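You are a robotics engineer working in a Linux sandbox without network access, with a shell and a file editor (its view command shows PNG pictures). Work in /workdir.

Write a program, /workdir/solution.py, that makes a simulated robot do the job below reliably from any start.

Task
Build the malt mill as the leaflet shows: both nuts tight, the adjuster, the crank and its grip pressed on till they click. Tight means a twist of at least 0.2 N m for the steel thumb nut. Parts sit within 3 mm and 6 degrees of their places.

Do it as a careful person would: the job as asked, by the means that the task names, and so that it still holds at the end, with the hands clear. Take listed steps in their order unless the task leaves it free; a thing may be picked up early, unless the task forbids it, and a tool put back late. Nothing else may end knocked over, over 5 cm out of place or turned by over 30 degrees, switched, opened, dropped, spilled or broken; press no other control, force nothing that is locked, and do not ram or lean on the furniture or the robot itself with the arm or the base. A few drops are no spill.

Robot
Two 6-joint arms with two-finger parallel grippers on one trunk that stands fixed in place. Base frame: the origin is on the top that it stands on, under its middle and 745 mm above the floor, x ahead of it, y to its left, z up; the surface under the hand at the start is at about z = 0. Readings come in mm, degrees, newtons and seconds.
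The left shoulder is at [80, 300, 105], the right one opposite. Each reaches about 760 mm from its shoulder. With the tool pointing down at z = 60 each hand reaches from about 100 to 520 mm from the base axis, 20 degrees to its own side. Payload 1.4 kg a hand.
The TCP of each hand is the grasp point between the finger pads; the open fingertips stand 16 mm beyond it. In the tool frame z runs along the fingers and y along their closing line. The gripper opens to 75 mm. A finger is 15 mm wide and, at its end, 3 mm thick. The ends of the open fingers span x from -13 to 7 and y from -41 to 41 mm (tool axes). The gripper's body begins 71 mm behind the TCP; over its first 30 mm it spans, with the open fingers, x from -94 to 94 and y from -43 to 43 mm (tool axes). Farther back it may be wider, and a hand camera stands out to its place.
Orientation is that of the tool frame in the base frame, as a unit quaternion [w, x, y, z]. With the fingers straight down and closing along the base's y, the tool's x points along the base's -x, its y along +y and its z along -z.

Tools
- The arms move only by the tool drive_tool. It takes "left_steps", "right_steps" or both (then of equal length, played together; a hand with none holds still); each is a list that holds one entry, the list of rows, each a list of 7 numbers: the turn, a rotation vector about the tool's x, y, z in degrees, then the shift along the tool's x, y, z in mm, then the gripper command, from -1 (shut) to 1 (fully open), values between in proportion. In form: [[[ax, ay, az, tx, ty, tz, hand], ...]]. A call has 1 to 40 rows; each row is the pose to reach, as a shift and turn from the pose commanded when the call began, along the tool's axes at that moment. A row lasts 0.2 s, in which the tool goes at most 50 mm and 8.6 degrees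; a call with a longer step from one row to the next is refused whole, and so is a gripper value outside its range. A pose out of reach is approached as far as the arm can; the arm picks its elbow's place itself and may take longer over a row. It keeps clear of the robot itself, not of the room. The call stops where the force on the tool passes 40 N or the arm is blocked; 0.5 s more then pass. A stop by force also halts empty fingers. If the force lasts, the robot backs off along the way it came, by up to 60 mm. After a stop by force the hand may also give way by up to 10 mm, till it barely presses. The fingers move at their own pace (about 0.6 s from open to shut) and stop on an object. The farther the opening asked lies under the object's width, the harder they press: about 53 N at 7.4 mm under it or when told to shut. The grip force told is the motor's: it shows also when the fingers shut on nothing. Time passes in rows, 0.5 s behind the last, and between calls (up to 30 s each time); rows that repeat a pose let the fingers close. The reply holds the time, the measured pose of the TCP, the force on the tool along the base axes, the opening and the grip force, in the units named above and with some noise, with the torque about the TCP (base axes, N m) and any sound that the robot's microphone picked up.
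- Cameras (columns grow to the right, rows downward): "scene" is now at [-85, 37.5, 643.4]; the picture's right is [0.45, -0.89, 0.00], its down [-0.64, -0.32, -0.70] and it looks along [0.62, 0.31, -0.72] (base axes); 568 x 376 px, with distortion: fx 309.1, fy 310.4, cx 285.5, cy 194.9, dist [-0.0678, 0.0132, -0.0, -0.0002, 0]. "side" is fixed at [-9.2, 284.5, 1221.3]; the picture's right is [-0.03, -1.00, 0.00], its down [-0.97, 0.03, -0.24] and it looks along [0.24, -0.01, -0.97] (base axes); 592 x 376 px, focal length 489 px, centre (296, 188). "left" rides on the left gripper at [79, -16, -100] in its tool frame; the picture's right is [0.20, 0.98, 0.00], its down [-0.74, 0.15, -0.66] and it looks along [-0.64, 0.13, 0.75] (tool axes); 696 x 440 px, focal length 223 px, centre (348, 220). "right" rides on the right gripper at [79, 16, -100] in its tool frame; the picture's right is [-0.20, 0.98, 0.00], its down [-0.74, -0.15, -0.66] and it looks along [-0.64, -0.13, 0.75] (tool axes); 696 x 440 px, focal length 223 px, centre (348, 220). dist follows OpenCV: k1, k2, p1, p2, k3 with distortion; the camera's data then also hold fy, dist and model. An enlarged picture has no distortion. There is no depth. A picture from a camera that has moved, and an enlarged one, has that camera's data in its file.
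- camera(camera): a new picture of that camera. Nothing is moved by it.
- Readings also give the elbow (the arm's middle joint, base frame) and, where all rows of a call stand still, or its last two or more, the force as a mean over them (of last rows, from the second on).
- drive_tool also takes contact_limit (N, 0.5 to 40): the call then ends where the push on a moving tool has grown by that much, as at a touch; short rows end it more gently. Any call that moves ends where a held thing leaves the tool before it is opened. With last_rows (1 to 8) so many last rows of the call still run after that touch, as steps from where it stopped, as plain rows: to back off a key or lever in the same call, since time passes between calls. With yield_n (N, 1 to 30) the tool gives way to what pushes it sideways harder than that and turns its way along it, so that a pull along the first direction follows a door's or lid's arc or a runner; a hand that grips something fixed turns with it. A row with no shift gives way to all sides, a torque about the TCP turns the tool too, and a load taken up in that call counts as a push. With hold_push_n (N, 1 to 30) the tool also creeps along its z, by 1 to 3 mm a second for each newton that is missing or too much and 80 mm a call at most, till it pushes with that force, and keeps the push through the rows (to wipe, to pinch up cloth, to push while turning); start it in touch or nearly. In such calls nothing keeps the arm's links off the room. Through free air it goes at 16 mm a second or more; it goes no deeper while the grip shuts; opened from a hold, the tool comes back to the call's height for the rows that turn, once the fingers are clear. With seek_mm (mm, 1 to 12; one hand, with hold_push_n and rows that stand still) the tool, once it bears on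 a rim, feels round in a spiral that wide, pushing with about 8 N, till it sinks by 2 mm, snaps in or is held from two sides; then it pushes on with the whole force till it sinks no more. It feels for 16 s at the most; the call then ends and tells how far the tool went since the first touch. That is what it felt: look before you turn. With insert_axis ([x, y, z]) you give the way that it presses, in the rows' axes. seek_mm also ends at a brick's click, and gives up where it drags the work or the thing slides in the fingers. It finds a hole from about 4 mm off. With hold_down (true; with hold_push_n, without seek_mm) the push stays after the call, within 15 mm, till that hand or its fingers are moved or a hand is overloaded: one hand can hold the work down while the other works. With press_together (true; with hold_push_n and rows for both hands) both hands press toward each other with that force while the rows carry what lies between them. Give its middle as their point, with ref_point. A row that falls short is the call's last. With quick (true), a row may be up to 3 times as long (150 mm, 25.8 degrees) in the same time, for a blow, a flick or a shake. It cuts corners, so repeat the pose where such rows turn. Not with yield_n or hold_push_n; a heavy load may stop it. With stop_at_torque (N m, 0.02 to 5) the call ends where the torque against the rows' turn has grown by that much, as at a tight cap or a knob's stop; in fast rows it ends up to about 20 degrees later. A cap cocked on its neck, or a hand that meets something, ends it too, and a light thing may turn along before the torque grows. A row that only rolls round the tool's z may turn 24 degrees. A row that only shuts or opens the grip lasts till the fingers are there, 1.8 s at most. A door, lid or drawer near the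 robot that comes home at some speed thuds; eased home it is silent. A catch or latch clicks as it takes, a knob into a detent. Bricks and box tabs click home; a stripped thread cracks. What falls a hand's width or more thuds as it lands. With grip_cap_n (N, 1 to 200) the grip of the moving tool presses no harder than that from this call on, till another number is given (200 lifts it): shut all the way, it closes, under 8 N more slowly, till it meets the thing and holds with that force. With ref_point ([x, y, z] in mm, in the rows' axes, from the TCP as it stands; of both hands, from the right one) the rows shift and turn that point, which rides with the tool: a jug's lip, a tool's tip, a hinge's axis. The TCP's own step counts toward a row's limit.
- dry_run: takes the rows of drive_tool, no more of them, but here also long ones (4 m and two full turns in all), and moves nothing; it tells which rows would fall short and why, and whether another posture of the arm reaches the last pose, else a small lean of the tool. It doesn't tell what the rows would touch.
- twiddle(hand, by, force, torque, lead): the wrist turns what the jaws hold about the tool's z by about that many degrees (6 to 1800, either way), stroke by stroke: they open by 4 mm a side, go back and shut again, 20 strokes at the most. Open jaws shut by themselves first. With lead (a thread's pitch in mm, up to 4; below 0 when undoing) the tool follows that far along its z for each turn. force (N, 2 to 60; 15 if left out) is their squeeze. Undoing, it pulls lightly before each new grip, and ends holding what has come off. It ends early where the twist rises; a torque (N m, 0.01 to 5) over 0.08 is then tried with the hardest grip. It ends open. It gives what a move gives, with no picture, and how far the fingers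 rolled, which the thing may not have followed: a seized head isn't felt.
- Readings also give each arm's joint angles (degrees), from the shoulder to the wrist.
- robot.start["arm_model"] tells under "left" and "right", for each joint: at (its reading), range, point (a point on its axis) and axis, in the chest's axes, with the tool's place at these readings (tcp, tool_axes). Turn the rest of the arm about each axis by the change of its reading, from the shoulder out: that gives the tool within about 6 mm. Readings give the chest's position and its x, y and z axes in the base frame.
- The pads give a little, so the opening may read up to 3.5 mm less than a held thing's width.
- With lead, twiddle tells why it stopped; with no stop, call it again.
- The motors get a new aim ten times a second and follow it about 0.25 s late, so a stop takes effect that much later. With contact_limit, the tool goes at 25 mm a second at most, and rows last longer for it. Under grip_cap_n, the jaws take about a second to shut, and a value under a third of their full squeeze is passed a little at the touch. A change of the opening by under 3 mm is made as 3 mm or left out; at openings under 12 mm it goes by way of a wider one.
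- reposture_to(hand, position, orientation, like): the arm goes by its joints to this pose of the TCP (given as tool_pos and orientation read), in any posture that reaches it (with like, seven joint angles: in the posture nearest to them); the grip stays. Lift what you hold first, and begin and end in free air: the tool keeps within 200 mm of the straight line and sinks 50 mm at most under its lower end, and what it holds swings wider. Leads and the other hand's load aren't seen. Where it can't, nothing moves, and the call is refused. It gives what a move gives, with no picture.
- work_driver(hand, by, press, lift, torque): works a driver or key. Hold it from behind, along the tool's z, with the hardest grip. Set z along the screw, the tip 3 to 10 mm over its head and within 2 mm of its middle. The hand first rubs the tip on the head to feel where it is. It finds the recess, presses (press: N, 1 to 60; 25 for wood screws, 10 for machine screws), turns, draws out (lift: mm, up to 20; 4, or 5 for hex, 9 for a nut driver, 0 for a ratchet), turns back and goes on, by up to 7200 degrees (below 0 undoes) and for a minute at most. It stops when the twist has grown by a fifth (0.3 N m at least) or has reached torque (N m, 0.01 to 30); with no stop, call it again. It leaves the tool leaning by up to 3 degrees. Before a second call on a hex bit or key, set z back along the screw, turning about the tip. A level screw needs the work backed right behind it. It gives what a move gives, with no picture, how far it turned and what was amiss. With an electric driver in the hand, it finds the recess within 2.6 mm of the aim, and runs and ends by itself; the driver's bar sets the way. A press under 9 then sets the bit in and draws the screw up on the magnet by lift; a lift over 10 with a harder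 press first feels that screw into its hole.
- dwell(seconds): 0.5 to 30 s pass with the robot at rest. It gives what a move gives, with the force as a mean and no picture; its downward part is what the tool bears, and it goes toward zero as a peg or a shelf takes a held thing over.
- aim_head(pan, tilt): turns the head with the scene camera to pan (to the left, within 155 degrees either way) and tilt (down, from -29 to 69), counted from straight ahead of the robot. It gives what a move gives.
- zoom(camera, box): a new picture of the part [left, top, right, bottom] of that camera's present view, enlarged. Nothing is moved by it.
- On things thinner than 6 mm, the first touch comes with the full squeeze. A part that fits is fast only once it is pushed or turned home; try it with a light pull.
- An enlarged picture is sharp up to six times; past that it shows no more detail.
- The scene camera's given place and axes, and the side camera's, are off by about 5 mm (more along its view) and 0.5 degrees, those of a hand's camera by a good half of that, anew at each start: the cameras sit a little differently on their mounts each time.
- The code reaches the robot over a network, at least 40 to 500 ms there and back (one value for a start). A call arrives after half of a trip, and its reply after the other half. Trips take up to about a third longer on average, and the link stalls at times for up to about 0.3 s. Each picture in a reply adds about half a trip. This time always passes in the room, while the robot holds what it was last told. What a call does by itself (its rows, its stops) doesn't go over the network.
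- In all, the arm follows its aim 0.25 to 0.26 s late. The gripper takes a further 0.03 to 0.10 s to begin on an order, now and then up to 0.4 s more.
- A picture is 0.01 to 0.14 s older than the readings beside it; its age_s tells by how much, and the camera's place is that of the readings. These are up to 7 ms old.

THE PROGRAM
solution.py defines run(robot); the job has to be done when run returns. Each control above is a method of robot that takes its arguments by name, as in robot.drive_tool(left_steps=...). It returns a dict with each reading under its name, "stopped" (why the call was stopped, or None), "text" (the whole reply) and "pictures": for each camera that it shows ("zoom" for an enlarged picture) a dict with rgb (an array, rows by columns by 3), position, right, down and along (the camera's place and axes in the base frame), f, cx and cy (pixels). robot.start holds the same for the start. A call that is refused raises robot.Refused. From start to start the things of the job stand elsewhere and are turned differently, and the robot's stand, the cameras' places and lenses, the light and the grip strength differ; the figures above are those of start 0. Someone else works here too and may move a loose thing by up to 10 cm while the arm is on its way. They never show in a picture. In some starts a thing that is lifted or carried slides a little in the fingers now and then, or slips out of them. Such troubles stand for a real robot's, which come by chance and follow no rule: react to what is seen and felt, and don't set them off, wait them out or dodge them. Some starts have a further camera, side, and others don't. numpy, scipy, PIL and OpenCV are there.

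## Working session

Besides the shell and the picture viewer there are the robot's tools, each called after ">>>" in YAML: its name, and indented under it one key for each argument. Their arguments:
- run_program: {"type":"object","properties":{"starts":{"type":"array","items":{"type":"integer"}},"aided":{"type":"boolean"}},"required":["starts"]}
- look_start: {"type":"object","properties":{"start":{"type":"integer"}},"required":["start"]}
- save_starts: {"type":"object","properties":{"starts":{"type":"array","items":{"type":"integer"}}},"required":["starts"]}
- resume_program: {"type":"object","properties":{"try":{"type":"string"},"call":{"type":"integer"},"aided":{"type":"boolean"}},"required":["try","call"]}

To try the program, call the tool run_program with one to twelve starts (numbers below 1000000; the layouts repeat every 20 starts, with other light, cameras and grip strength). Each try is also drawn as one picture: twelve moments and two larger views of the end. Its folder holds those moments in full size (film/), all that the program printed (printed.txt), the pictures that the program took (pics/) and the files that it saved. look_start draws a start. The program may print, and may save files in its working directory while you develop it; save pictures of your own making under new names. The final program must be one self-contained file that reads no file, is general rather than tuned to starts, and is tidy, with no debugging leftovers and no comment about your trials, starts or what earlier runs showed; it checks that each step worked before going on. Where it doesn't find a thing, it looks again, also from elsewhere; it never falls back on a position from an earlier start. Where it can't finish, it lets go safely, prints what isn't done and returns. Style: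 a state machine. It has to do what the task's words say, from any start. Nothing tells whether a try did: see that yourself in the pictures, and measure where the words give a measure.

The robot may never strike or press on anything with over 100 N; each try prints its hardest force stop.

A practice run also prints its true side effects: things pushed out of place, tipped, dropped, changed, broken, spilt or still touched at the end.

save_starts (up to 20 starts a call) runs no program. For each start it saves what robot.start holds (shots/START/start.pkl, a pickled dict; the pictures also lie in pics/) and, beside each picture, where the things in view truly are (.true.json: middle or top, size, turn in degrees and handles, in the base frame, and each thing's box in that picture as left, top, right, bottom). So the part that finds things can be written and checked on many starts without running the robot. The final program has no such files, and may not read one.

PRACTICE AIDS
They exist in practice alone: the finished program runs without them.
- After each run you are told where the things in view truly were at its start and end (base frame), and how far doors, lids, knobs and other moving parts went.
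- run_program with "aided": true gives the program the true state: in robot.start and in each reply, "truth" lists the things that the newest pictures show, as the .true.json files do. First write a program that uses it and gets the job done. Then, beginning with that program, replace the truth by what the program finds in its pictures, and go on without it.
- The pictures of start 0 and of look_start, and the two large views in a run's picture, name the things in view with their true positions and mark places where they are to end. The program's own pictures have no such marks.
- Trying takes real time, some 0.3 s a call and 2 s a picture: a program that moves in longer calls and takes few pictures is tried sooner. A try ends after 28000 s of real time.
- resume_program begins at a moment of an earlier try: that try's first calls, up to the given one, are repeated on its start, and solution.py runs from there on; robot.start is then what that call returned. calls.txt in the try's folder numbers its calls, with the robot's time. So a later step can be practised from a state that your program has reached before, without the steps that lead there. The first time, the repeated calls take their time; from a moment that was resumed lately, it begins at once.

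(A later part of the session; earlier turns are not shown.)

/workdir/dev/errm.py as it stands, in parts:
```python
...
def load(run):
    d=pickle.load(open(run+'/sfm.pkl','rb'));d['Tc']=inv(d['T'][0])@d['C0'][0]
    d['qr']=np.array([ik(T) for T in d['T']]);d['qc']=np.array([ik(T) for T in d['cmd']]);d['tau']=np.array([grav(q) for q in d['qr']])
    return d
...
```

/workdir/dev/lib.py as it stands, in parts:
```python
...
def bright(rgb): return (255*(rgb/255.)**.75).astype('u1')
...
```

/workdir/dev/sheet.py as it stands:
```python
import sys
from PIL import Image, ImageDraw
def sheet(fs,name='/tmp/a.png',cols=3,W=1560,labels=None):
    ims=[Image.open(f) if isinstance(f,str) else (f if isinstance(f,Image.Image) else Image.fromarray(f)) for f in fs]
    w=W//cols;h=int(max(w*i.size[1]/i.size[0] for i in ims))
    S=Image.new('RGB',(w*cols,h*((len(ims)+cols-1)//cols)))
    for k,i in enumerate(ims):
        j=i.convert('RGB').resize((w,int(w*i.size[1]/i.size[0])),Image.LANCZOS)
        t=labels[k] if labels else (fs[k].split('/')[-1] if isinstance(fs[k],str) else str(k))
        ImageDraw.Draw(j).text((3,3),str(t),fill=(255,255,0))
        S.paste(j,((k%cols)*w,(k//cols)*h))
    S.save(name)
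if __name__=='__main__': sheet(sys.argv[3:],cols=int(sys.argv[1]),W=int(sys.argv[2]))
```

>>> run_program:
  starts: [0,22,3,45,66,8,29,12,57,38]
  aided: true

```text
start 0: the program ran to its end; ended at 113 s after 64 calls; force stops 0; side effects: none; picture: runs/012_start0/film.png
truly, at the start (base frame, mm): bronze bush middle [223.0, 427.0, 20.0], turned -158.0 degrees; bronze bush middle [282.0, 721.0, 8.0], turned 109.0 degrees; bronze bush middle [157.0, 257.0, 8.0], turned -17.0 degrees; bronze bush middle [346.0, 723.0, 8.0], turned 170.0 degrees; long drive roller middle [510.0, 682.0, 28.0], turned 155.0 degrees; short idler roller middle [441.0, 705.0, 66.0], turned -70.0 degrees; white thrust ring middle [212.0, 591.0, 17.0], turned -49.0 degrees; black spacer tube middle [470.0, 150.0, 59.0], turned -90.0 degrees; white thrust ring middle [394.0, 576.0, 17.0], turned -33.0 degrees; black spacer tube middle [470.0, 80.0, 59.0], turned -90.0 degrees; red end plate middle [460.0, 320.0, 27.0], turned -90.0 degrees; steel thumb nut middle [315.0, 142.0, 20.0], turned -142.0 degrees; steel thumb nut middle [416.0, 3.0, 20.0], turned 116.0 degrees; yellow gap adjuster middle [280.0, 96.0, 20.0], turned -120.0 degrees; green crank middle [385.0, 152.0, 23.0], turned 121.0 degrees; wooden crank grip middle [210.0, 152.0, 23.0], turned -42.0 degrees
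truly, at the end (base frame, mm): bronze bush middle [223.0, 427.0, 20.0], turned -158.0 degrees; bronze bush middle [282.0, 721.0, 8.0], turned 109.0 degrees; bronze bush middle [157.0, 257.0, 8.0], turned -17.0 degrees; bronze bush middle [346.0, 723.0, 8.0], turned 170.0 degrees; long drive roller middle [510.0, 682.0, 28.0], turned 155.0 degrees; short idler roller middle [441.0, 705.0, 66.0], turned -70.0 degrees; white thrust ring middle [212.0, 591.0, 17.0], turned -49.0 degrees; black spacer tube middle [470.0, 150.0, 59.0], turned -90.0 degrees; white thrust ring middle [394.0, 576.0, 17.0], turned -33.0 degrees; black spacer tube middle [470.0, 80.0, 59.0], turned -90.0 degrees; red end plate middle [460.0, 320.0, 27.0], turned -90.0 degrees; steel thumb nut middle [315.0, 142.0, 20.0], turned -142.0 degrees; steel thumb nut middle [416.0, 3.0, 20.0], turned 116.0 degrees; yellow gap adjuster middle [280.0, 96.0, 20.0], turned -120.0 degrees; green crank middle [385.0, 152.0, 23.0], turned 121.0 degrees; wooden crank grip middle [210.0, 152.0, 23.0], turned -42.0 degrees
friction [0.04 0.03 0.   0.08 0.21 0.21] [-0.09  0.09 -0.18 -0.01 -0.18 -0.04] [408.86 295.77 229.87] [40.]
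235
lag [0.27 0.29 0.5  0.43 0.18 0.44] cpu 1.71149936

start 22: the program ran to its end; ended at 130 s after 64 calls; force stops 0; side effects: none; picture: runs/012_start22/film.png
truly, at the start (base frame, mm): bronze bush middle [215.0, 726.0, 8.0], turned -75.0 degrees; bronze bush middle [302.0, 451.0, 20.0], turned -155.0 degrees; bronze bush middle [391.0, 505.0, 20.0], turned -126.0 degrees; bronze bush middle [298.0, 498.0, 20.0], turned 162.0 degrees; long drive roller middle [467.0, 640.0, 28.0], turned 93.0 degrees; short idler roller middle [444.0, 699.0, 66.0], turned -112.0 degrees; white thrust ring middle [229.0, 456.0, 17.0], turned -12.0 degrees; black spacer tube middle [470.0, 150.0, 59.0], turned -90.0 degrees; black spacer tube middle [470.0, 80.0, 59.0], turned -90.0 degrees; red end plate middle [460.0, 320.0, 27.0], turned -90.0 degrees; steel thumb nut middle [297.0, 129.0, 20.0], turned -64.0 degrees; steel thumb nut middle [334.0, 185.0, 20.0], turned -38.0 degrees; yellow gap adjuster middle [299.0, 43.0, 20.0], turned 152.0 degrees; green crank middle [399.0, 80.0, 23.0], turned -69.0 degrees; wooden crank grip middle [154.0, 11.0, 11.0], turned 167.0 degrees; sugar drops carton middle [365.0, -270.0, 11.0], turned -86.0 degrees
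truly, at the end (base frame, mm): bronze bush middle [215.0, 726.0, 8.0], turned -75.0 degrees; bronze bush middle [302.0, 451.0, 20.0], turned -155.0 degrees; bronze bush middle [391.0, 505.0, 20.0], turned -126.0 degrees; bronze bush middle [298.0, 498.0, 20.0], turned 162.0 degrees; long drive roller middle [467.0, 640.0, 28.0], turned 93.0 degrees; short idler roller middle [444.0, 699.0, 66.0], turned -112.0 degrees; white thrust ring middle [229.0, 456.0, 17.0], turned -12.0 degrees; black spacer tube middle [470.0, 150.0, 59.0], turned -90.0 degrees; white thrust ring middle [301.0, 711.0, 5.0], turned -116.0 degrees; black spacer tube middle [470.0, 80.0, 59.0], turned -90.0 degrees; red end plate middle [460.0, 320.0, 27.0], turned -90.0 degrees; steel thumb nut middle [297.0, 129.0, 20.0], turned -64.0 degrees; steel thumb nut middle [334.0, 185.0, 20.0], turned -38.0 degrees; yellow gap adjuster middle [299.0, 43.0, 20.0], turned 152.0 degrees; green crank middle [399.0, 80.0, 23.0], turned -69.0 degrees; wooden crank grip middle [154.0, 11.0, 11.0], turned 167.0 degrees
friction [0.02 0.18 0.   0.17 0.14 0.04] [ 0.12  0.   -0.05  0.01  0.07  0.14] [195.82 642.58 227.14] [40.]
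235
lag [0.26 0.25 0.36 0.21 0.21 0.29] cpu 1.67101954

start 3: the program ran to its end; ended at 112 s after 64 calls; force stops 0; side effects: none; picture: runs/012_start3/film.png
truly, at the start (base frame, mm): bronze bush middle [241.0, 516.0, 20.0], turned -69.0 degrees; bronze bush middle [332.0, 481.0, 20.0], turned -114.0 degrees; bronze bush middle [391.0, 474.0, 20.0], turned 29.0 degrees; bronze bush middle [390.0, 685.0, 20.0], turned 36.0 degrees; long drive roller middle [393.0, 425.0, 32.0], turned 141.0 degrees; short idler roller middle [478.0, 673.0, 28.0], turned 100.0 degrees; white thrust ring middle [343.0, 763.0, 5.0], turned -33.0 degrees; black spacer tube middle [470.0, 150.0, 59.0], turned -90.0 degrees; white thrust ring middle [213.0, 461.0, 17.0], turned 104.0 degrees; black spacer tube middle [470.0, 80.0, 59.0], turned -90.0 degrees; red end plate middle [460.0, 320.0, 27.0], turned -90.0 degrees; steel thumb nut middle [292.0, 182.0, 20.0], turned 106.0 degrees; steel thumb nut middle [294.0, 105.0, 20.0], turned 3.0 degrees; yellow gap adjuster middle [287.0, 50.0, 20.0], turned 76.0 degrees; green crank middle [380.0, 35.0, 46.0], turned -25.0 degrees; wooden crank grip middle [444.0, -36.0, 23.0], turned -120.0 degrees
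truly, at the end (base frame, mm): bronze bush middle [241.0, 516.0, 20.0], turned -69.0 degrees; bronze bush middle [332.0, 481.0, 20.0], turned -114.0 degrees; bronze bush middle [391.0, 474.0, 20.0], turned 29.0 degrees; bronze bush middle [390.0, 685.0, 20.0], turned 36.0 degrees; long drive roller middle [393.0, 425.0, 32.0], turned 141.0 degrees; short idler roller middle [478.0, 673.0, 28.0], turned 100.0 degrees; white thrust ring middle [343.0, 763.0, 5.0], turned -33.0 degrees; black spacer tube middle [470.0, 150.0, 59.0], turned -90.0 degrees; white thrust ring middle [213.0, 461.0, 17.0], turned 104.0 degrees; black spacer tube middle [470.0, 80.0, 59.0], turned -90.0 degrees; red end plate middle [460.0, 320.0, 27.0], turned -90.0 degrees; steel thumb nut middle [292.0, 182.0, 20.0], turned 106.0 degrees; steel thumb nut middle [294.0, 105.0, 20.0], turned 3.0 degrees; yellow gap adjuster middle [287.0, 50.0, 20.0], turned 76.0 degrees; green crank middle [380.0, 35.0, 46.0], turned -25.0 degrees; wooden crank grip middle [444.0, -36.0, 23.0], turned -120.0 degrees
friction [0.14 0.12 0.02 0.11 0.17 0.08] [-0.02 -0.06  0.07 -0.01 -0.03  0.  ] [169.62 556.47 212.54] [26.72]
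235
lag [0.23 0.2  0.29 0.26 0.23 0.27] cpu 1.715896558

start 45: the program ran to its end; ended at 140 s after 64 calls; force stops 0; side effects: none; picture: runs/012_start45/film.png
truly, at the start (base frame, mm): bronze bush middle [323.0, 667.0, 20.0], turned -56.0 degrees; bronze bush middle [328.0, 465.0, 20.0], turned 8.0 degrees; bronze bush middle [229.0, 440.0, 20.0], turned -68.0 degrees; bronze bush middle [386.0, 482.0, 20.0], turned 145.0 degrees; long drive roller middle [469.0, 468.0, 28.0], turned 110.0 degrees; short idler roller middle [539.0, 636.0, 16.0], turned 1.0 degrees; white thrust ring middle [404.0, 658.0, 17.0], turned 79.0 degrees; black spacer tube middle [470.0, 150.0, 59.0], turned -90.0 degrees; white thrust ring middle [263.0, 545.0, 17.0], turned 65.0 degrees; black spacer tube middle [470.0, 80.0, 59.0], turned -90.0 degrees; red end plate middle [460.0, 320.0, 27.0], turned -90.0 degrees; steel thumb nut middle [398.0, 139.0, 20.0], turned 80.0 degrees; steel thumb nut middle [321.0, 27.0, 20.0], turned -67.0 degrees; yellow gap adjuster middle [421.0, 11.0, 20.0], turned 165.0 degrees; green crank middle [261.0, 72.0, 23.0], turned -8.0 degrees; wooden crank grip middle [442.0, 193.0, 23.0], turned 107.0 degrees
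truly, at the end (base frame, mm): bronze bush middle [323.0, 667.0, 20.0], turned -56.0 degrees; bronze bush middle [328.0, 465.0, 20.0], turned 8.0 degrees; bronze bush middle [229.0, 440.0, 20.0], turned -68.0 degrees; bronze bush middle [386.0, 482.0, 20.0], turned 145.0 degrees; long drive roller middle [469.0, 468.0, 28.0], turned 110.0 degrees; short idler roller middle [539.0, 636.0, 16.0], turned 1.0 degrees; white thrust ring middle [404.0, 658.0, 17.0], turned 79.0 degrees; black spacer tube middle [470.0, 150.0, 59.0], turned -90.0 degrees; white thrust ring middle [263.0, 545.0, 17.0], turned 65.0 degrees; black spacer tube middle [470.0, 80.0, 59.0], turned -90.0 degrees; red end plate middle [460.0, 320.0, 27.0], turned -90.0 degrees; steel thumb nut middle [398.0, 139.0, 20.0], turned 80.0 degrees; steel thumb nut middle [321.0, 27.0, 20.0], turned -67.0 degrees; yellow gap adjuster middle [421.0, 11.0, 20.0], turned 165.0 degrees; green crank middle [261.0, 72.0, 23.0], turned -8.0 degrees; wooden crank grip middle [442.0, 193.0, 23.0], turned 107.0 degrees
friction [0.14 0.12 0.1  0.11 0.08 0.22] [ 0.02 -0.12 -0.11  0.07  0.02 -0.05] [169.48 555.34 214.88] [30.85]
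235
lag [0.18 0.22 0.26 0.32 0.19 0.3 ] cpu 1.7396966129999998

start 66: the program ran to its end; ended at 101 s after 64 calls; force stops 0; side effects: none; picture: runs/012_start66/film.png
truly, at the start (base frame, mm): bronze bush middle [366.0, 658.0, 20.0], turned -51.0 degrees; bronze bush middle [211.0, 703.0, 10.0], turned -176.0 degrees; bronze bush middle [414.0, 587.0, 20.0], turned 70.0 degrees; bronze bush middle [343.0, 461.0, 20.0], turned 131.0 degrees; long drive roller middle [540.0, 425.0, 16.0], turned 5.0 degrees; short idler roller middle [446.0, 698.0, 66.0], turned -69.0 degrees; white thrust ring middle [335.0, 508.0, 17.0], turned -124.0 degrees; black spacer tube middle [470.0, 150.0, 59.0], turned -90.0 degrees; white thrust ring middle [151.0, 307.0, 5.0], turned 54.0 degrees; black spacer tube middle [470.0, 80.0, 59.0], turned -90.0 degrees; red end plate middle [460.0, 320.0, 27.0], turned -90.0 degrees; steel thumb nut middle [248.0, 60.0, 20.0], turned -158.0 degrees; steel thumb nut middle [410.0, 109.0, 20.0], turned -106.0 degrees; yellow gap adjuster middle [285.0, 144.0, 20.0], turned 156.0 degrees; green crank middle [370.0, 80.0, 46.0], turned 90.0 degrees; wooden crank grip middle [204.0, 153.0, 23.0], turned -7.0 degrees
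truly, at the end (base frame, mm): bronze bush middle [366.0, 658.0, 20.0], turned -51.0 degrees; bronze bush middle [211.0, 703.0, 10.0], turned -176.0 degrees; bronze bush middle [414.0, 587.0, 20.0], turned 70.0 degrees; bronze bush middle [343.0, 461.0, 20.0], turned 131.0 degrees; long drive roller middle [540.0, 425.0, 16.0], turned 5.0 degrees; short idler roller middle [446.0, 698.0, 66.0], turned -69.0 degrees; white thrust ring middle [335.0, 508.0, 17.0], turned -124.0 degrees; black spacer tube middle [470.0, 150.0, 59.0], turned -90.0 degrees; white thrust ring middle [151.0, 307.0, 5.0], turned 54.0 degrees; black spacer tube middle [470.0, 80.0, 59.0], turned -90.0 degrees; red end plate middle [460.0, 320.0, 27.0], turned -90.0 degrees; steel thumb nut middle [248.0, 60.0, 20.0], turned -158.0 degrees; steel thumb nut middle [410.0, 109.0, 20.0], turned -106.0 degrees; yellow gap adjuster middle [285.0, 144.0, 20.0], turned 156.0 degrees; green crank middle [370.0, 80.0, 46.0], turned 90.0 degrees; wooden crank grip middle [204.0, 153.0, 23.0], turned -7.0 degrees
friction [0.16 0.29 0.02 0.15 0.18 0.13] [ 0.05 -0.08 -0.01 -0.11  0.08 -0.04] [412.76 295.56 222.43] [38.02]
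235
lag [0.16 0.28 0.39 0.35 0.16 0.27] cpu 1.6499418280000002

start 8: the program ran to its end; ended at 122 s after 64 calls; force stops 0; side effects: none; picture: runs/012_start8/film.png
truly, at the start (base frame, mm): bronze bush middle [355.0, 689.0, 20.0], turned -24.0 degrees; bronze bush middle [391.0, 545.0, 20.0], turned 86.0 degrees; bronze bush middle [205.0, 726.0, 8.0], turned 27.0 degrees; bronze bush middle [425.0, 700.0, 10.0], turned 13.0 degrees; long drive roller middle [455.0, 612.0, 46.0], turned 0.0 degrees; short idler roller middle [545.0, 677.0, 16.0], turned 180.0 degrees; white thrust ring middle [231.0, 408.0, 17.0], turned -63.0 degrees; black spacer tube middle [470.0, 150.0, 59.0], turned -90.0 degrees; white thrust ring middle [248.0, 599.0, 17.0], turned -152.0 degrees; black spacer tube middle [470.0, 80.0, 59.0], turned -90.0 degrees; red end plate middle [460.0, 320.0, 27.0], turned -90.0 degrees; steel thumb nut middle [248.0, 83.0, 20.0], turned 45.0 degrees; steel thumb nut middle [326.0, 12.0, 20.0], turned -134.0 degrees; yellow gap adjuster middle [417.0, 168.0, 20.0], turned -126.0 degrees; green crank middle [338.0, 105.0, 23.0], turned -158.0 degrees; wooden crank grip middle [512.0, 59.0, 23.0], turned 34.0 degrees
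truly, at the end (base frame, mm): bronze bush middle [355.0, 689.0, 20.0], turned -24.0 degrees; bronze bush middle [391.0, 545.0, 20.0], turned 86.0 degrees; bronze bush middle [205.0, 726.0, 8.0], turned 27.0 degrees; bronze bush middle [425.0, 700.0, 10.0], turned 13.0 degrees; long drive roller middle [455.0, 612.0, 46.0], turned 0.0 degrees; short idler roller middle [545.0, 677.0, 16.0], turned 180.0 degrees; white thrust ring middle [231.0, 408.0, 17.0], turned -63.0 degrees; black spacer tube middle [470.0, 150.0, 59.0], turned -90.0 degrees; white thrust ring middle [248.0, 599.0, 17.0], turned -152.0 degrees; black spacer tube middle [470.0, 80.0, 59.0], turned -90.0 degrees; red end plate middle [460.0, 320.0, 27.0], turned -90.0 degrees; steel thumb nut middle [248.0, 83.0, 20.0], turned 45.0 degrees; steel thumb nut middle [326.0, 12.0, 20.0], turned -134.0 degrees; yellow gap adjuster middle [417.0, 168.0, 20.0], turned -126.0 degrees; green crank middle [338.0, 105.0, 23.0], turned -158.0 degrees; wooden crank grip middle [512.0, 59.0, 23.0], turned 34.0 degrees
friction [0.17 0.22 0.04 0.17 0.25 0.21] [-0.1  -0.07  0.08 -0.04 -0.11 -0.05] [170.28 555.49 211.84] [26.7]
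235
lag [0.17 0.19 0.3  0.23 0.18 0.24] cpu 1.7549703660000002

start 29: the program ran to its end; ended at 114 s after 64 calls; force stops 0; side effects: none; picture: runs/012_start29/film.png
truly, at the start (base frame, mm): bronze bush middle [339.0, 636.0, 20.0], turned -32.0 degrees; bronze bush middle [268.0, 458.0, 20.0], turned -150.0 degrees; bronze bush middle [418.0, 603.0, 20.0], turned -22.0 degrees; bronze bush middle [429.0, 497.0, 20.0], turned 64.0 degrees; long drive roller middle [509.0, 481.0, 28.0], turned 3.0 degrees; short idler roller middle [481.0, 639.0, 28.0], turned 60.0 degrees; black spacer tube middle [470.0, 150.0, 59.0], turned -90.0 degrees; white thrust ring middle [335.0, 471.0, 17.0], turned -2.0 degrees; black spacer tube middle [470.0, 80.0, 59.0], turned -90.0 degrees; red end plate middle [460.0, 320.0, 27.0], turned -90.0 degrees; steel thumb nut middle [279.0, 152.0, 20.0], turned 178.0 degrees; steel thumb nut middle [282.0, 99.0, 20.0], turned -22.0 degrees; yellow gap adjuster middle [444.0, 27.0, 20.0], turned 89.0 degrees; green crank middle [366.0, 155.0, 23.0], turned -141.0 degrees; wooden crank grip middle [485.0, -38.0, 24.0], turned -72.0 degrees; sugar drops carton middle [365.0, -270.0, 11.0], turned -86.0 degrees
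truly, at the end (base frame, mm): bronze bush middle [339.0, 636.0, 20.0], turned -32.0 degrees; bronze bush middle [268.0, 458.0, 20.0], turned -150.0 degrees; bronze bush middle [418.0, 603.0, 20.0], turned -22.0 degrees; bronze bush middle [429.0, 497.0, 20.0], turned 64.0 degrees; long drive roller middle [509.0, 481.0, 28.0], turned 3.0 degrees; short idler roller middle [481.0, 639.0, 28.0], turned 60.0 degrees; white thrust ring middle [292.0, 698.0, 11.0], turned 63.0 degrees; black spacer tube middle [470.0, 150.0, 59.0], turned -90.0 degrees; white thrust ring middle [335.0, 471.0, 17.0], turned -2.0 degrees; black spacer tube middle [470.0, 80.0, 59.0], turned -90.0 degrees; red end plate middle [460.0, 320.0, 27.0], turned -90.0 degrees; steel thumb nut middle [279.0, 152.0, 20.0], turned 178.0 degrees; steel thumb nut middle [282.0, 99.0, 20.0], turned -22.0 degrees; yellow gap adjuster middle [444.0, 27.0, 20.0], turned 89.0 degrees; green crank middle [366.0, 155.0, 23.0], turned -141.0 degrees; wooden crank grip middle [485.0, -38.0, 24.0], turned -72.0 degrees
friction [0.07 0.31 0.   0.35 0.05 0.21] [ 0.06  0.19 -0.22  0.16  0.07  0.25] [169.02 555.97 211.44] [26.83]
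235
lag [0.17 0.29 0.42 0.33 0.19 0.23] cpu 1.693089858

start 12: the program ran to its end; ended at 109 s after 64 calls; force stops 0; side effects: none; picture: runs/012_start12/film.png
truly, at the start (base frame, mm): bronze bush middle [359.0, 666.0, 20.0], turned -1.0 degrees; bronze bush middle [189.0, 632.0, 20.0], turned -1.0 degrees; bronze bush middle [372.0, 446.0, 20.0], turned -122.0 degrees; long drive roller middle [458.0, 634.0, 28.0], turned 35.0 degrees; short idler roller middle [459.0, 579.0, 28.0], turned -146.0 degrees; white thrust ring middle [196.0, 572.0, 17.0], turned -31.0 degrees; black spacer tube middle [420.0, 150.0, 59.0], turned -90.0 degrees; white thrust ring middle [274.0, 727.0, 5.0], turned 49.0 degrees; black spacer tube middle [420.0, 80.0, 59.0], turned -90.0 degrees; red end plate middle [410.0, 320.0, 27.0], turned -90.0 degrees; steel thumb nut middle [257.0, 82.0, 20.0], turned -114.0 degrees; steel thumb nut middle [271.0, 32.0, 20.0], turned -25.0 degrees; yellow gap adjuster middle [283.0, 176.0, 20.0], turned 31.0 degrees; green crank middle [320.0, 80.0, 46.0], turned 90.0 degrees; wooden crank grip middle [86.0, 66.0, 11.0], turned -17.0 degrees; gypsum pot middle [410.0, -225.0, 12.0], turned -90.0 degrees
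truly, at the end (base frame, mm): bronze bush middle [359.0, 666.0, 20.0], turned -1.0 degrees; bronze bush middle [129.0, 335.0, 8.0], turned 2.0 degrees; bronze bush middle [189.0, 632.0, 20.0], turned -1.0 degrees; bronze bush middle [372.0, 446.0, 20.0], turned -122.0 degrees; long drive roller middle [458.0, 634.0, 28.0], turned 35.0 degrees; short idler roller middle [459.0, 579.0, 28.0], turned -146.0 degrees; white thrust ring middle [196.0, 572.0, 17.0], turned -31.0 degrees; black spacer tube middle [420.0, 150.0, 59.0], turned -90.0 degrees; white thrust ring middle [274.0, 727.0, 5.0], turned 49.0 degrees; black spacer tube middle [420.0, 80.0, 59.0], turned -90.0 degrees; red end plate middle [410.0, 320.0, 27.0], turned -90.0 degrees; steel thumb nut middle [257.0, 82.0, 20.0], turned -114.0 degrees; steel thumb nut middle [271.0, 32.0, 20.0], turned -25.0 degrees; yellow gap adjuster middle [283.0, 176.0, 20.0], turned 31.0 degrees; green crank middle [320.0, 80.0, 46.0], turned 90.0 degrees; wooden crank grip middle [86.0, 66.0, 11.0], turned -17.0 degrees
friction [0.18 0.   0.48 0.   0.25 0.17] [ 0.03 -0.01 -0.11  0.12 -0.01  0.1 ] [413.73 295.48 223.82] [39.5]
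154
lag [0.22 0.31 0.59 0.31 0.19 0.32] cpu 1.6445162690000001

start 57: the program ran to its end; ended at 115 s after 64 calls; force stops 0; side effects: none; picture: runs/012_start57/film.png
truly, at the start (base frame, mm): bronze bush middle [219.0, 302.0, 20.0], turned 38.0 degrees; bronze bush middle [227.0, 700.0, 9.0], turned -40.0 degrees; bronze bush middle [360.0, 667.0, 20.0], turned -43.0 degrees; bronze bush middle [301.0, 727.0, 8.0], turned 179.0 degrees; long drive roller middle [463.0, 411.0, 34.0], turned 2.0 degrees; short idler roller middle [471.0, 676.0, 28.0], turned 126.0 degrees; white thrust ring middle [359.0, 577.0, 17.0], turned 82.0 degrees; black spacer tube middle [470.0, 150.0, 59.0], turned -90.0 degrees; white thrust ring middle [282.0, 532.0, 17.0], turned -142.0 degrees; black spacer tube middle [470.0, 80.0, 59.0], turned -90.0 degrees; red end plate middle [460.0, 310.0, 27.0], turned -90.0 degrees; steel thumb nut middle [321.0, 157.0, 20.0], turned -79.0 degrees; steel thumb nut middle [429.0, 168.0, 20.0], turned 151.0 degrees; yellow gap adjuster middle [262.0, 48.0, 20.0], turned 59.0 degrees; green crank middle [372.0, 149.0, 23.0], turned 92.0 degrees; wooden crank grip middle [207.0, 150.0, 23.0], turned -40.0 degrees
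truly, at the end (base frame, mm): bronze bush middle [219.0, 302.0, 20.0], turned 38.0 degrees; bronze bush middle [227.0, 700.0, 9.0], turned -40.0 degrees; bronze bush middle [360.0, 667.0, 20.0], turned -43.0 degrees; bronze bush middle [301.0, 727.0, 8.0], turned 179.0 degrees; long drive roller middle [463.0, 411.0, 34.0], turned 2.0 degrees; short idler roller middle [471.0, 676.0, 28.0], turned 126.0 degrees; white thrust ring middle [359.0, 577.0, 17.0], turned 82.0 degrees; black spacer tube middle [470.0, 150.0, 59.0], turned -90.0 degrees; white thrust ring middle [282.0, 532.0, 17.0], turned -142.0 degrees; black spacer tube middle [470.0, 80.0, 59.0], turned -90.0 degrees; red end plate middle [460.0, 310.0, 27.0], turned -90.0 degrees; steel thumb nut middle [321.0, 157.0, 20.0], turned -79.0 degrees; steel thumb nut middle [429.0, 168.0, 20.0], turned 151.0 degrees; yellow gap adjuster middle [262.0, 48.0, 20.0], turned 59.0 degrees; green crank middle [372.0, 149.0, 23.0], turned 92.0 degrees; wooden crank grip middle [207.0, 150.0, 23.0], turned -40.0 degrees
friction [0.09 0.18 0.15 0.04 0.1  0.21] [ 0.04 -0.11 -0.1   0.04  0.1   0.05] [410.78 296.06 225.22] [40.]
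235
lag [0.22 0.25 0.38 0.36 0.2  0.29] cpu 1.7178582539999998

start 38: the program ran to its end; ended at 118 s after 64 calls; force stops 0; side effects: none; picture: runs/012_start38/film.png
truly, at the start (base frame, mm): bronze bush middle [390.0, 643.0, 20.0], turned -168.0 degrees; bronze bush middle [266.0, 636.0, 20.0], turned 113.0 degrees; bronze bush middle [411.0, 470.0, 20.0], turned 96.0 degrees; bronze bush middle [312.0, 665.0, 20.0], turned -147.0 degrees; long drive roller middle [475.0, 441.0, 28.0], turned -75.0 degrees; short idler roller middle [501.0, 627.0, 28.0], turned -145.0 degrees; white thrust ring middle [158.0, 738.0, 5.0], turned 102.0 degrees; black spacer tube middle [470.0, 150.0, 59.0], turned -90.0 degrees; white thrust ring middle [358.0, 484.0, 17.0], turned 2.0 degrees; black spacer tube middle [470.0, 80.0, 59.0], turned -90.0 degrees; red end plate middle [460.0, 320.0, 27.0], turned -90.0 degrees; steel thumb nut middle [271.0, 172.0, 20.0], turned 46.0 degrees; steel thumb nut middle [275.0, 74.0, 20.0], turned -104.0 degrees; yellow gap adjuster middle [326.0, 184.0, 20.0], turned -59.0 degrees; green crank middle [360.0, 116.0, 23.0], turned -154.0 degrees; wooden crank grip middle [489.0, -90.0, 12.0], turned -117.0 degrees
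truly, at the end (base frame, mm): bronze bush middle [390.0, 643.0, 20.0], turned -168.0 degrees; bronze bush middle [266.0, 636.0, 20.0], turned 113.0 degrees; bronze bush middle [411.0, 470.0, 20.0], turned 96.0 degrees; bronze bush middle [312.0, 665.0, 20.0], turned -147.0 degrees; long drive roller middle [475.0, 441.0, 28.0], turned -75.0 degrees; short idler roller middle [501.0, 627.0, 28.0], turned -145.0 degrees; white thrust ring middle [158.0, 738.0, 5.0], turned 102.0 degrees; black spacer tube middle [470.0, 150.0, 59.0], turned -90.0 degrees; white thrust ring middle [358.0, 484.0, 17.0], turned 2.0 degrees; black spacer tube middle [470.0, 80.0, 59.0], turned -90.0 degrees; red end plate middle [460.0, 320.0, 27.0], turned -90.0 degrees; steel thumb nut middle [271.0, 172.0, 20.0], turned 46.0 degrees; steel thumb nut middle [275.0, 74.0, 20.0], turned -104.0 degrees; yellow gap adjuster middle [326.0, 184.0, 20.0], turned -59.0 degrees; green crank middle [360.0, 116.0, 23.0], turned -154.0 degrees; wooden crank grip middle [489.0, -90.0, 12.0], turned -117.0 degrees
friction [0.07 0.34 0.   0.3  0.24 0.17] [ 0.07 -0.13  0.18 -0.12  0.19  0.1 ] [410.18 296.62 226.25] [40.]
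235
lag [0.17 0.29 0.35 0.34 0.18 0.22] cpu 1.6154412420000002
```

```bash
cd /workdir; ls runs/*/views.pkl; cat > /tmp/s.py <<'E'
import sys;sys.path.insert(0,'/workdir/dev')
from lib import *
F=sorted(glob.glob('runs/*/views.pkl'))
D=pickle.load(open(F[2],'rb'))
sheet([bright(d['rgb']) for d in D],cols=6,W=2000,labels=[f"{i} {d['tag']} {d['f']/223:.1f}" for i,d in enumerate(D)])
for f in F:
    D=pickle.load(open(f,'rb'));print(f,np.array([d['err']*d['ways'] for d in D]).mean(0),np.array([d['err']*d['ways'] for d in D]).std(0))
E
python3 /tmp/s.py
```

```text
runs/012_start0/views.pkl
runs/012_start12/views.pkl
runs/012_start22/views.pkl
runs/012_start29/views.pkl
runs/012_start3/views.pkl
runs/012_start38/views.pkl
runs/012_start45/views.pkl
runs/012_start57/views.pkl
runs/012_start66/views.pkl
runs/012_start8/views.pkl
runs/012_start0/views.pkl [0.08 0.13 0.16 0.25 0.17 0.11] [0.23 0.27 0.47 0.39 0.19 0.44]
runs/012_start12/views.pkl [0.13 0.12 0.03 0.12 0.24 0.1 ] [0.21 0.28 0.38 0.3  0.19 0.31]
runs/012_start22/views.pkl [0.12 0.1  0.14 0.2  0.19 0.09] [0.16 0.24 0.32 0.21 0.2  0.29]
runs/012_start29/views.pkl [0.09 0.11 0.06 0.18 0.15 0.12] [0.13 0.22 0.42 0.3  0.18 0.21]
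runs/012_start3/views.pkl [0.14 0.15 0.11 0.13 0.22 0.16] [0.22 0.2  0.27 0.27 0.22 0.26]
runs/012_start38/views.pkl [0.11 0.14 0.2  0.14 0.17 0.09] [0.11 0.23 0.3  0.32 0.17 0.21]
runs/012_start45/views.pkl [0.15 0.15 0.2  0.1  0.16 0.16] [0.14 0.21 0.25 0.32 0.17 0.29]
runs/012_start57/views.pkl [0.14 0.17 0.11 0.27 0.17 0.15] [0.16 0.24 0.38 0.29 0.2  0.29]
runs/012_start66/views.pkl [0.04 0.18 0.16 0.15 0.11 0.09] [0.16 0.25 0.36 0.38 0.14 0.27]
runs/012_start8/views.pkl [0.08 0.15 0.21 0.19 0.19 0.1 ] [0.17 0.18 0.24 0.24 0.16 0.22]
```

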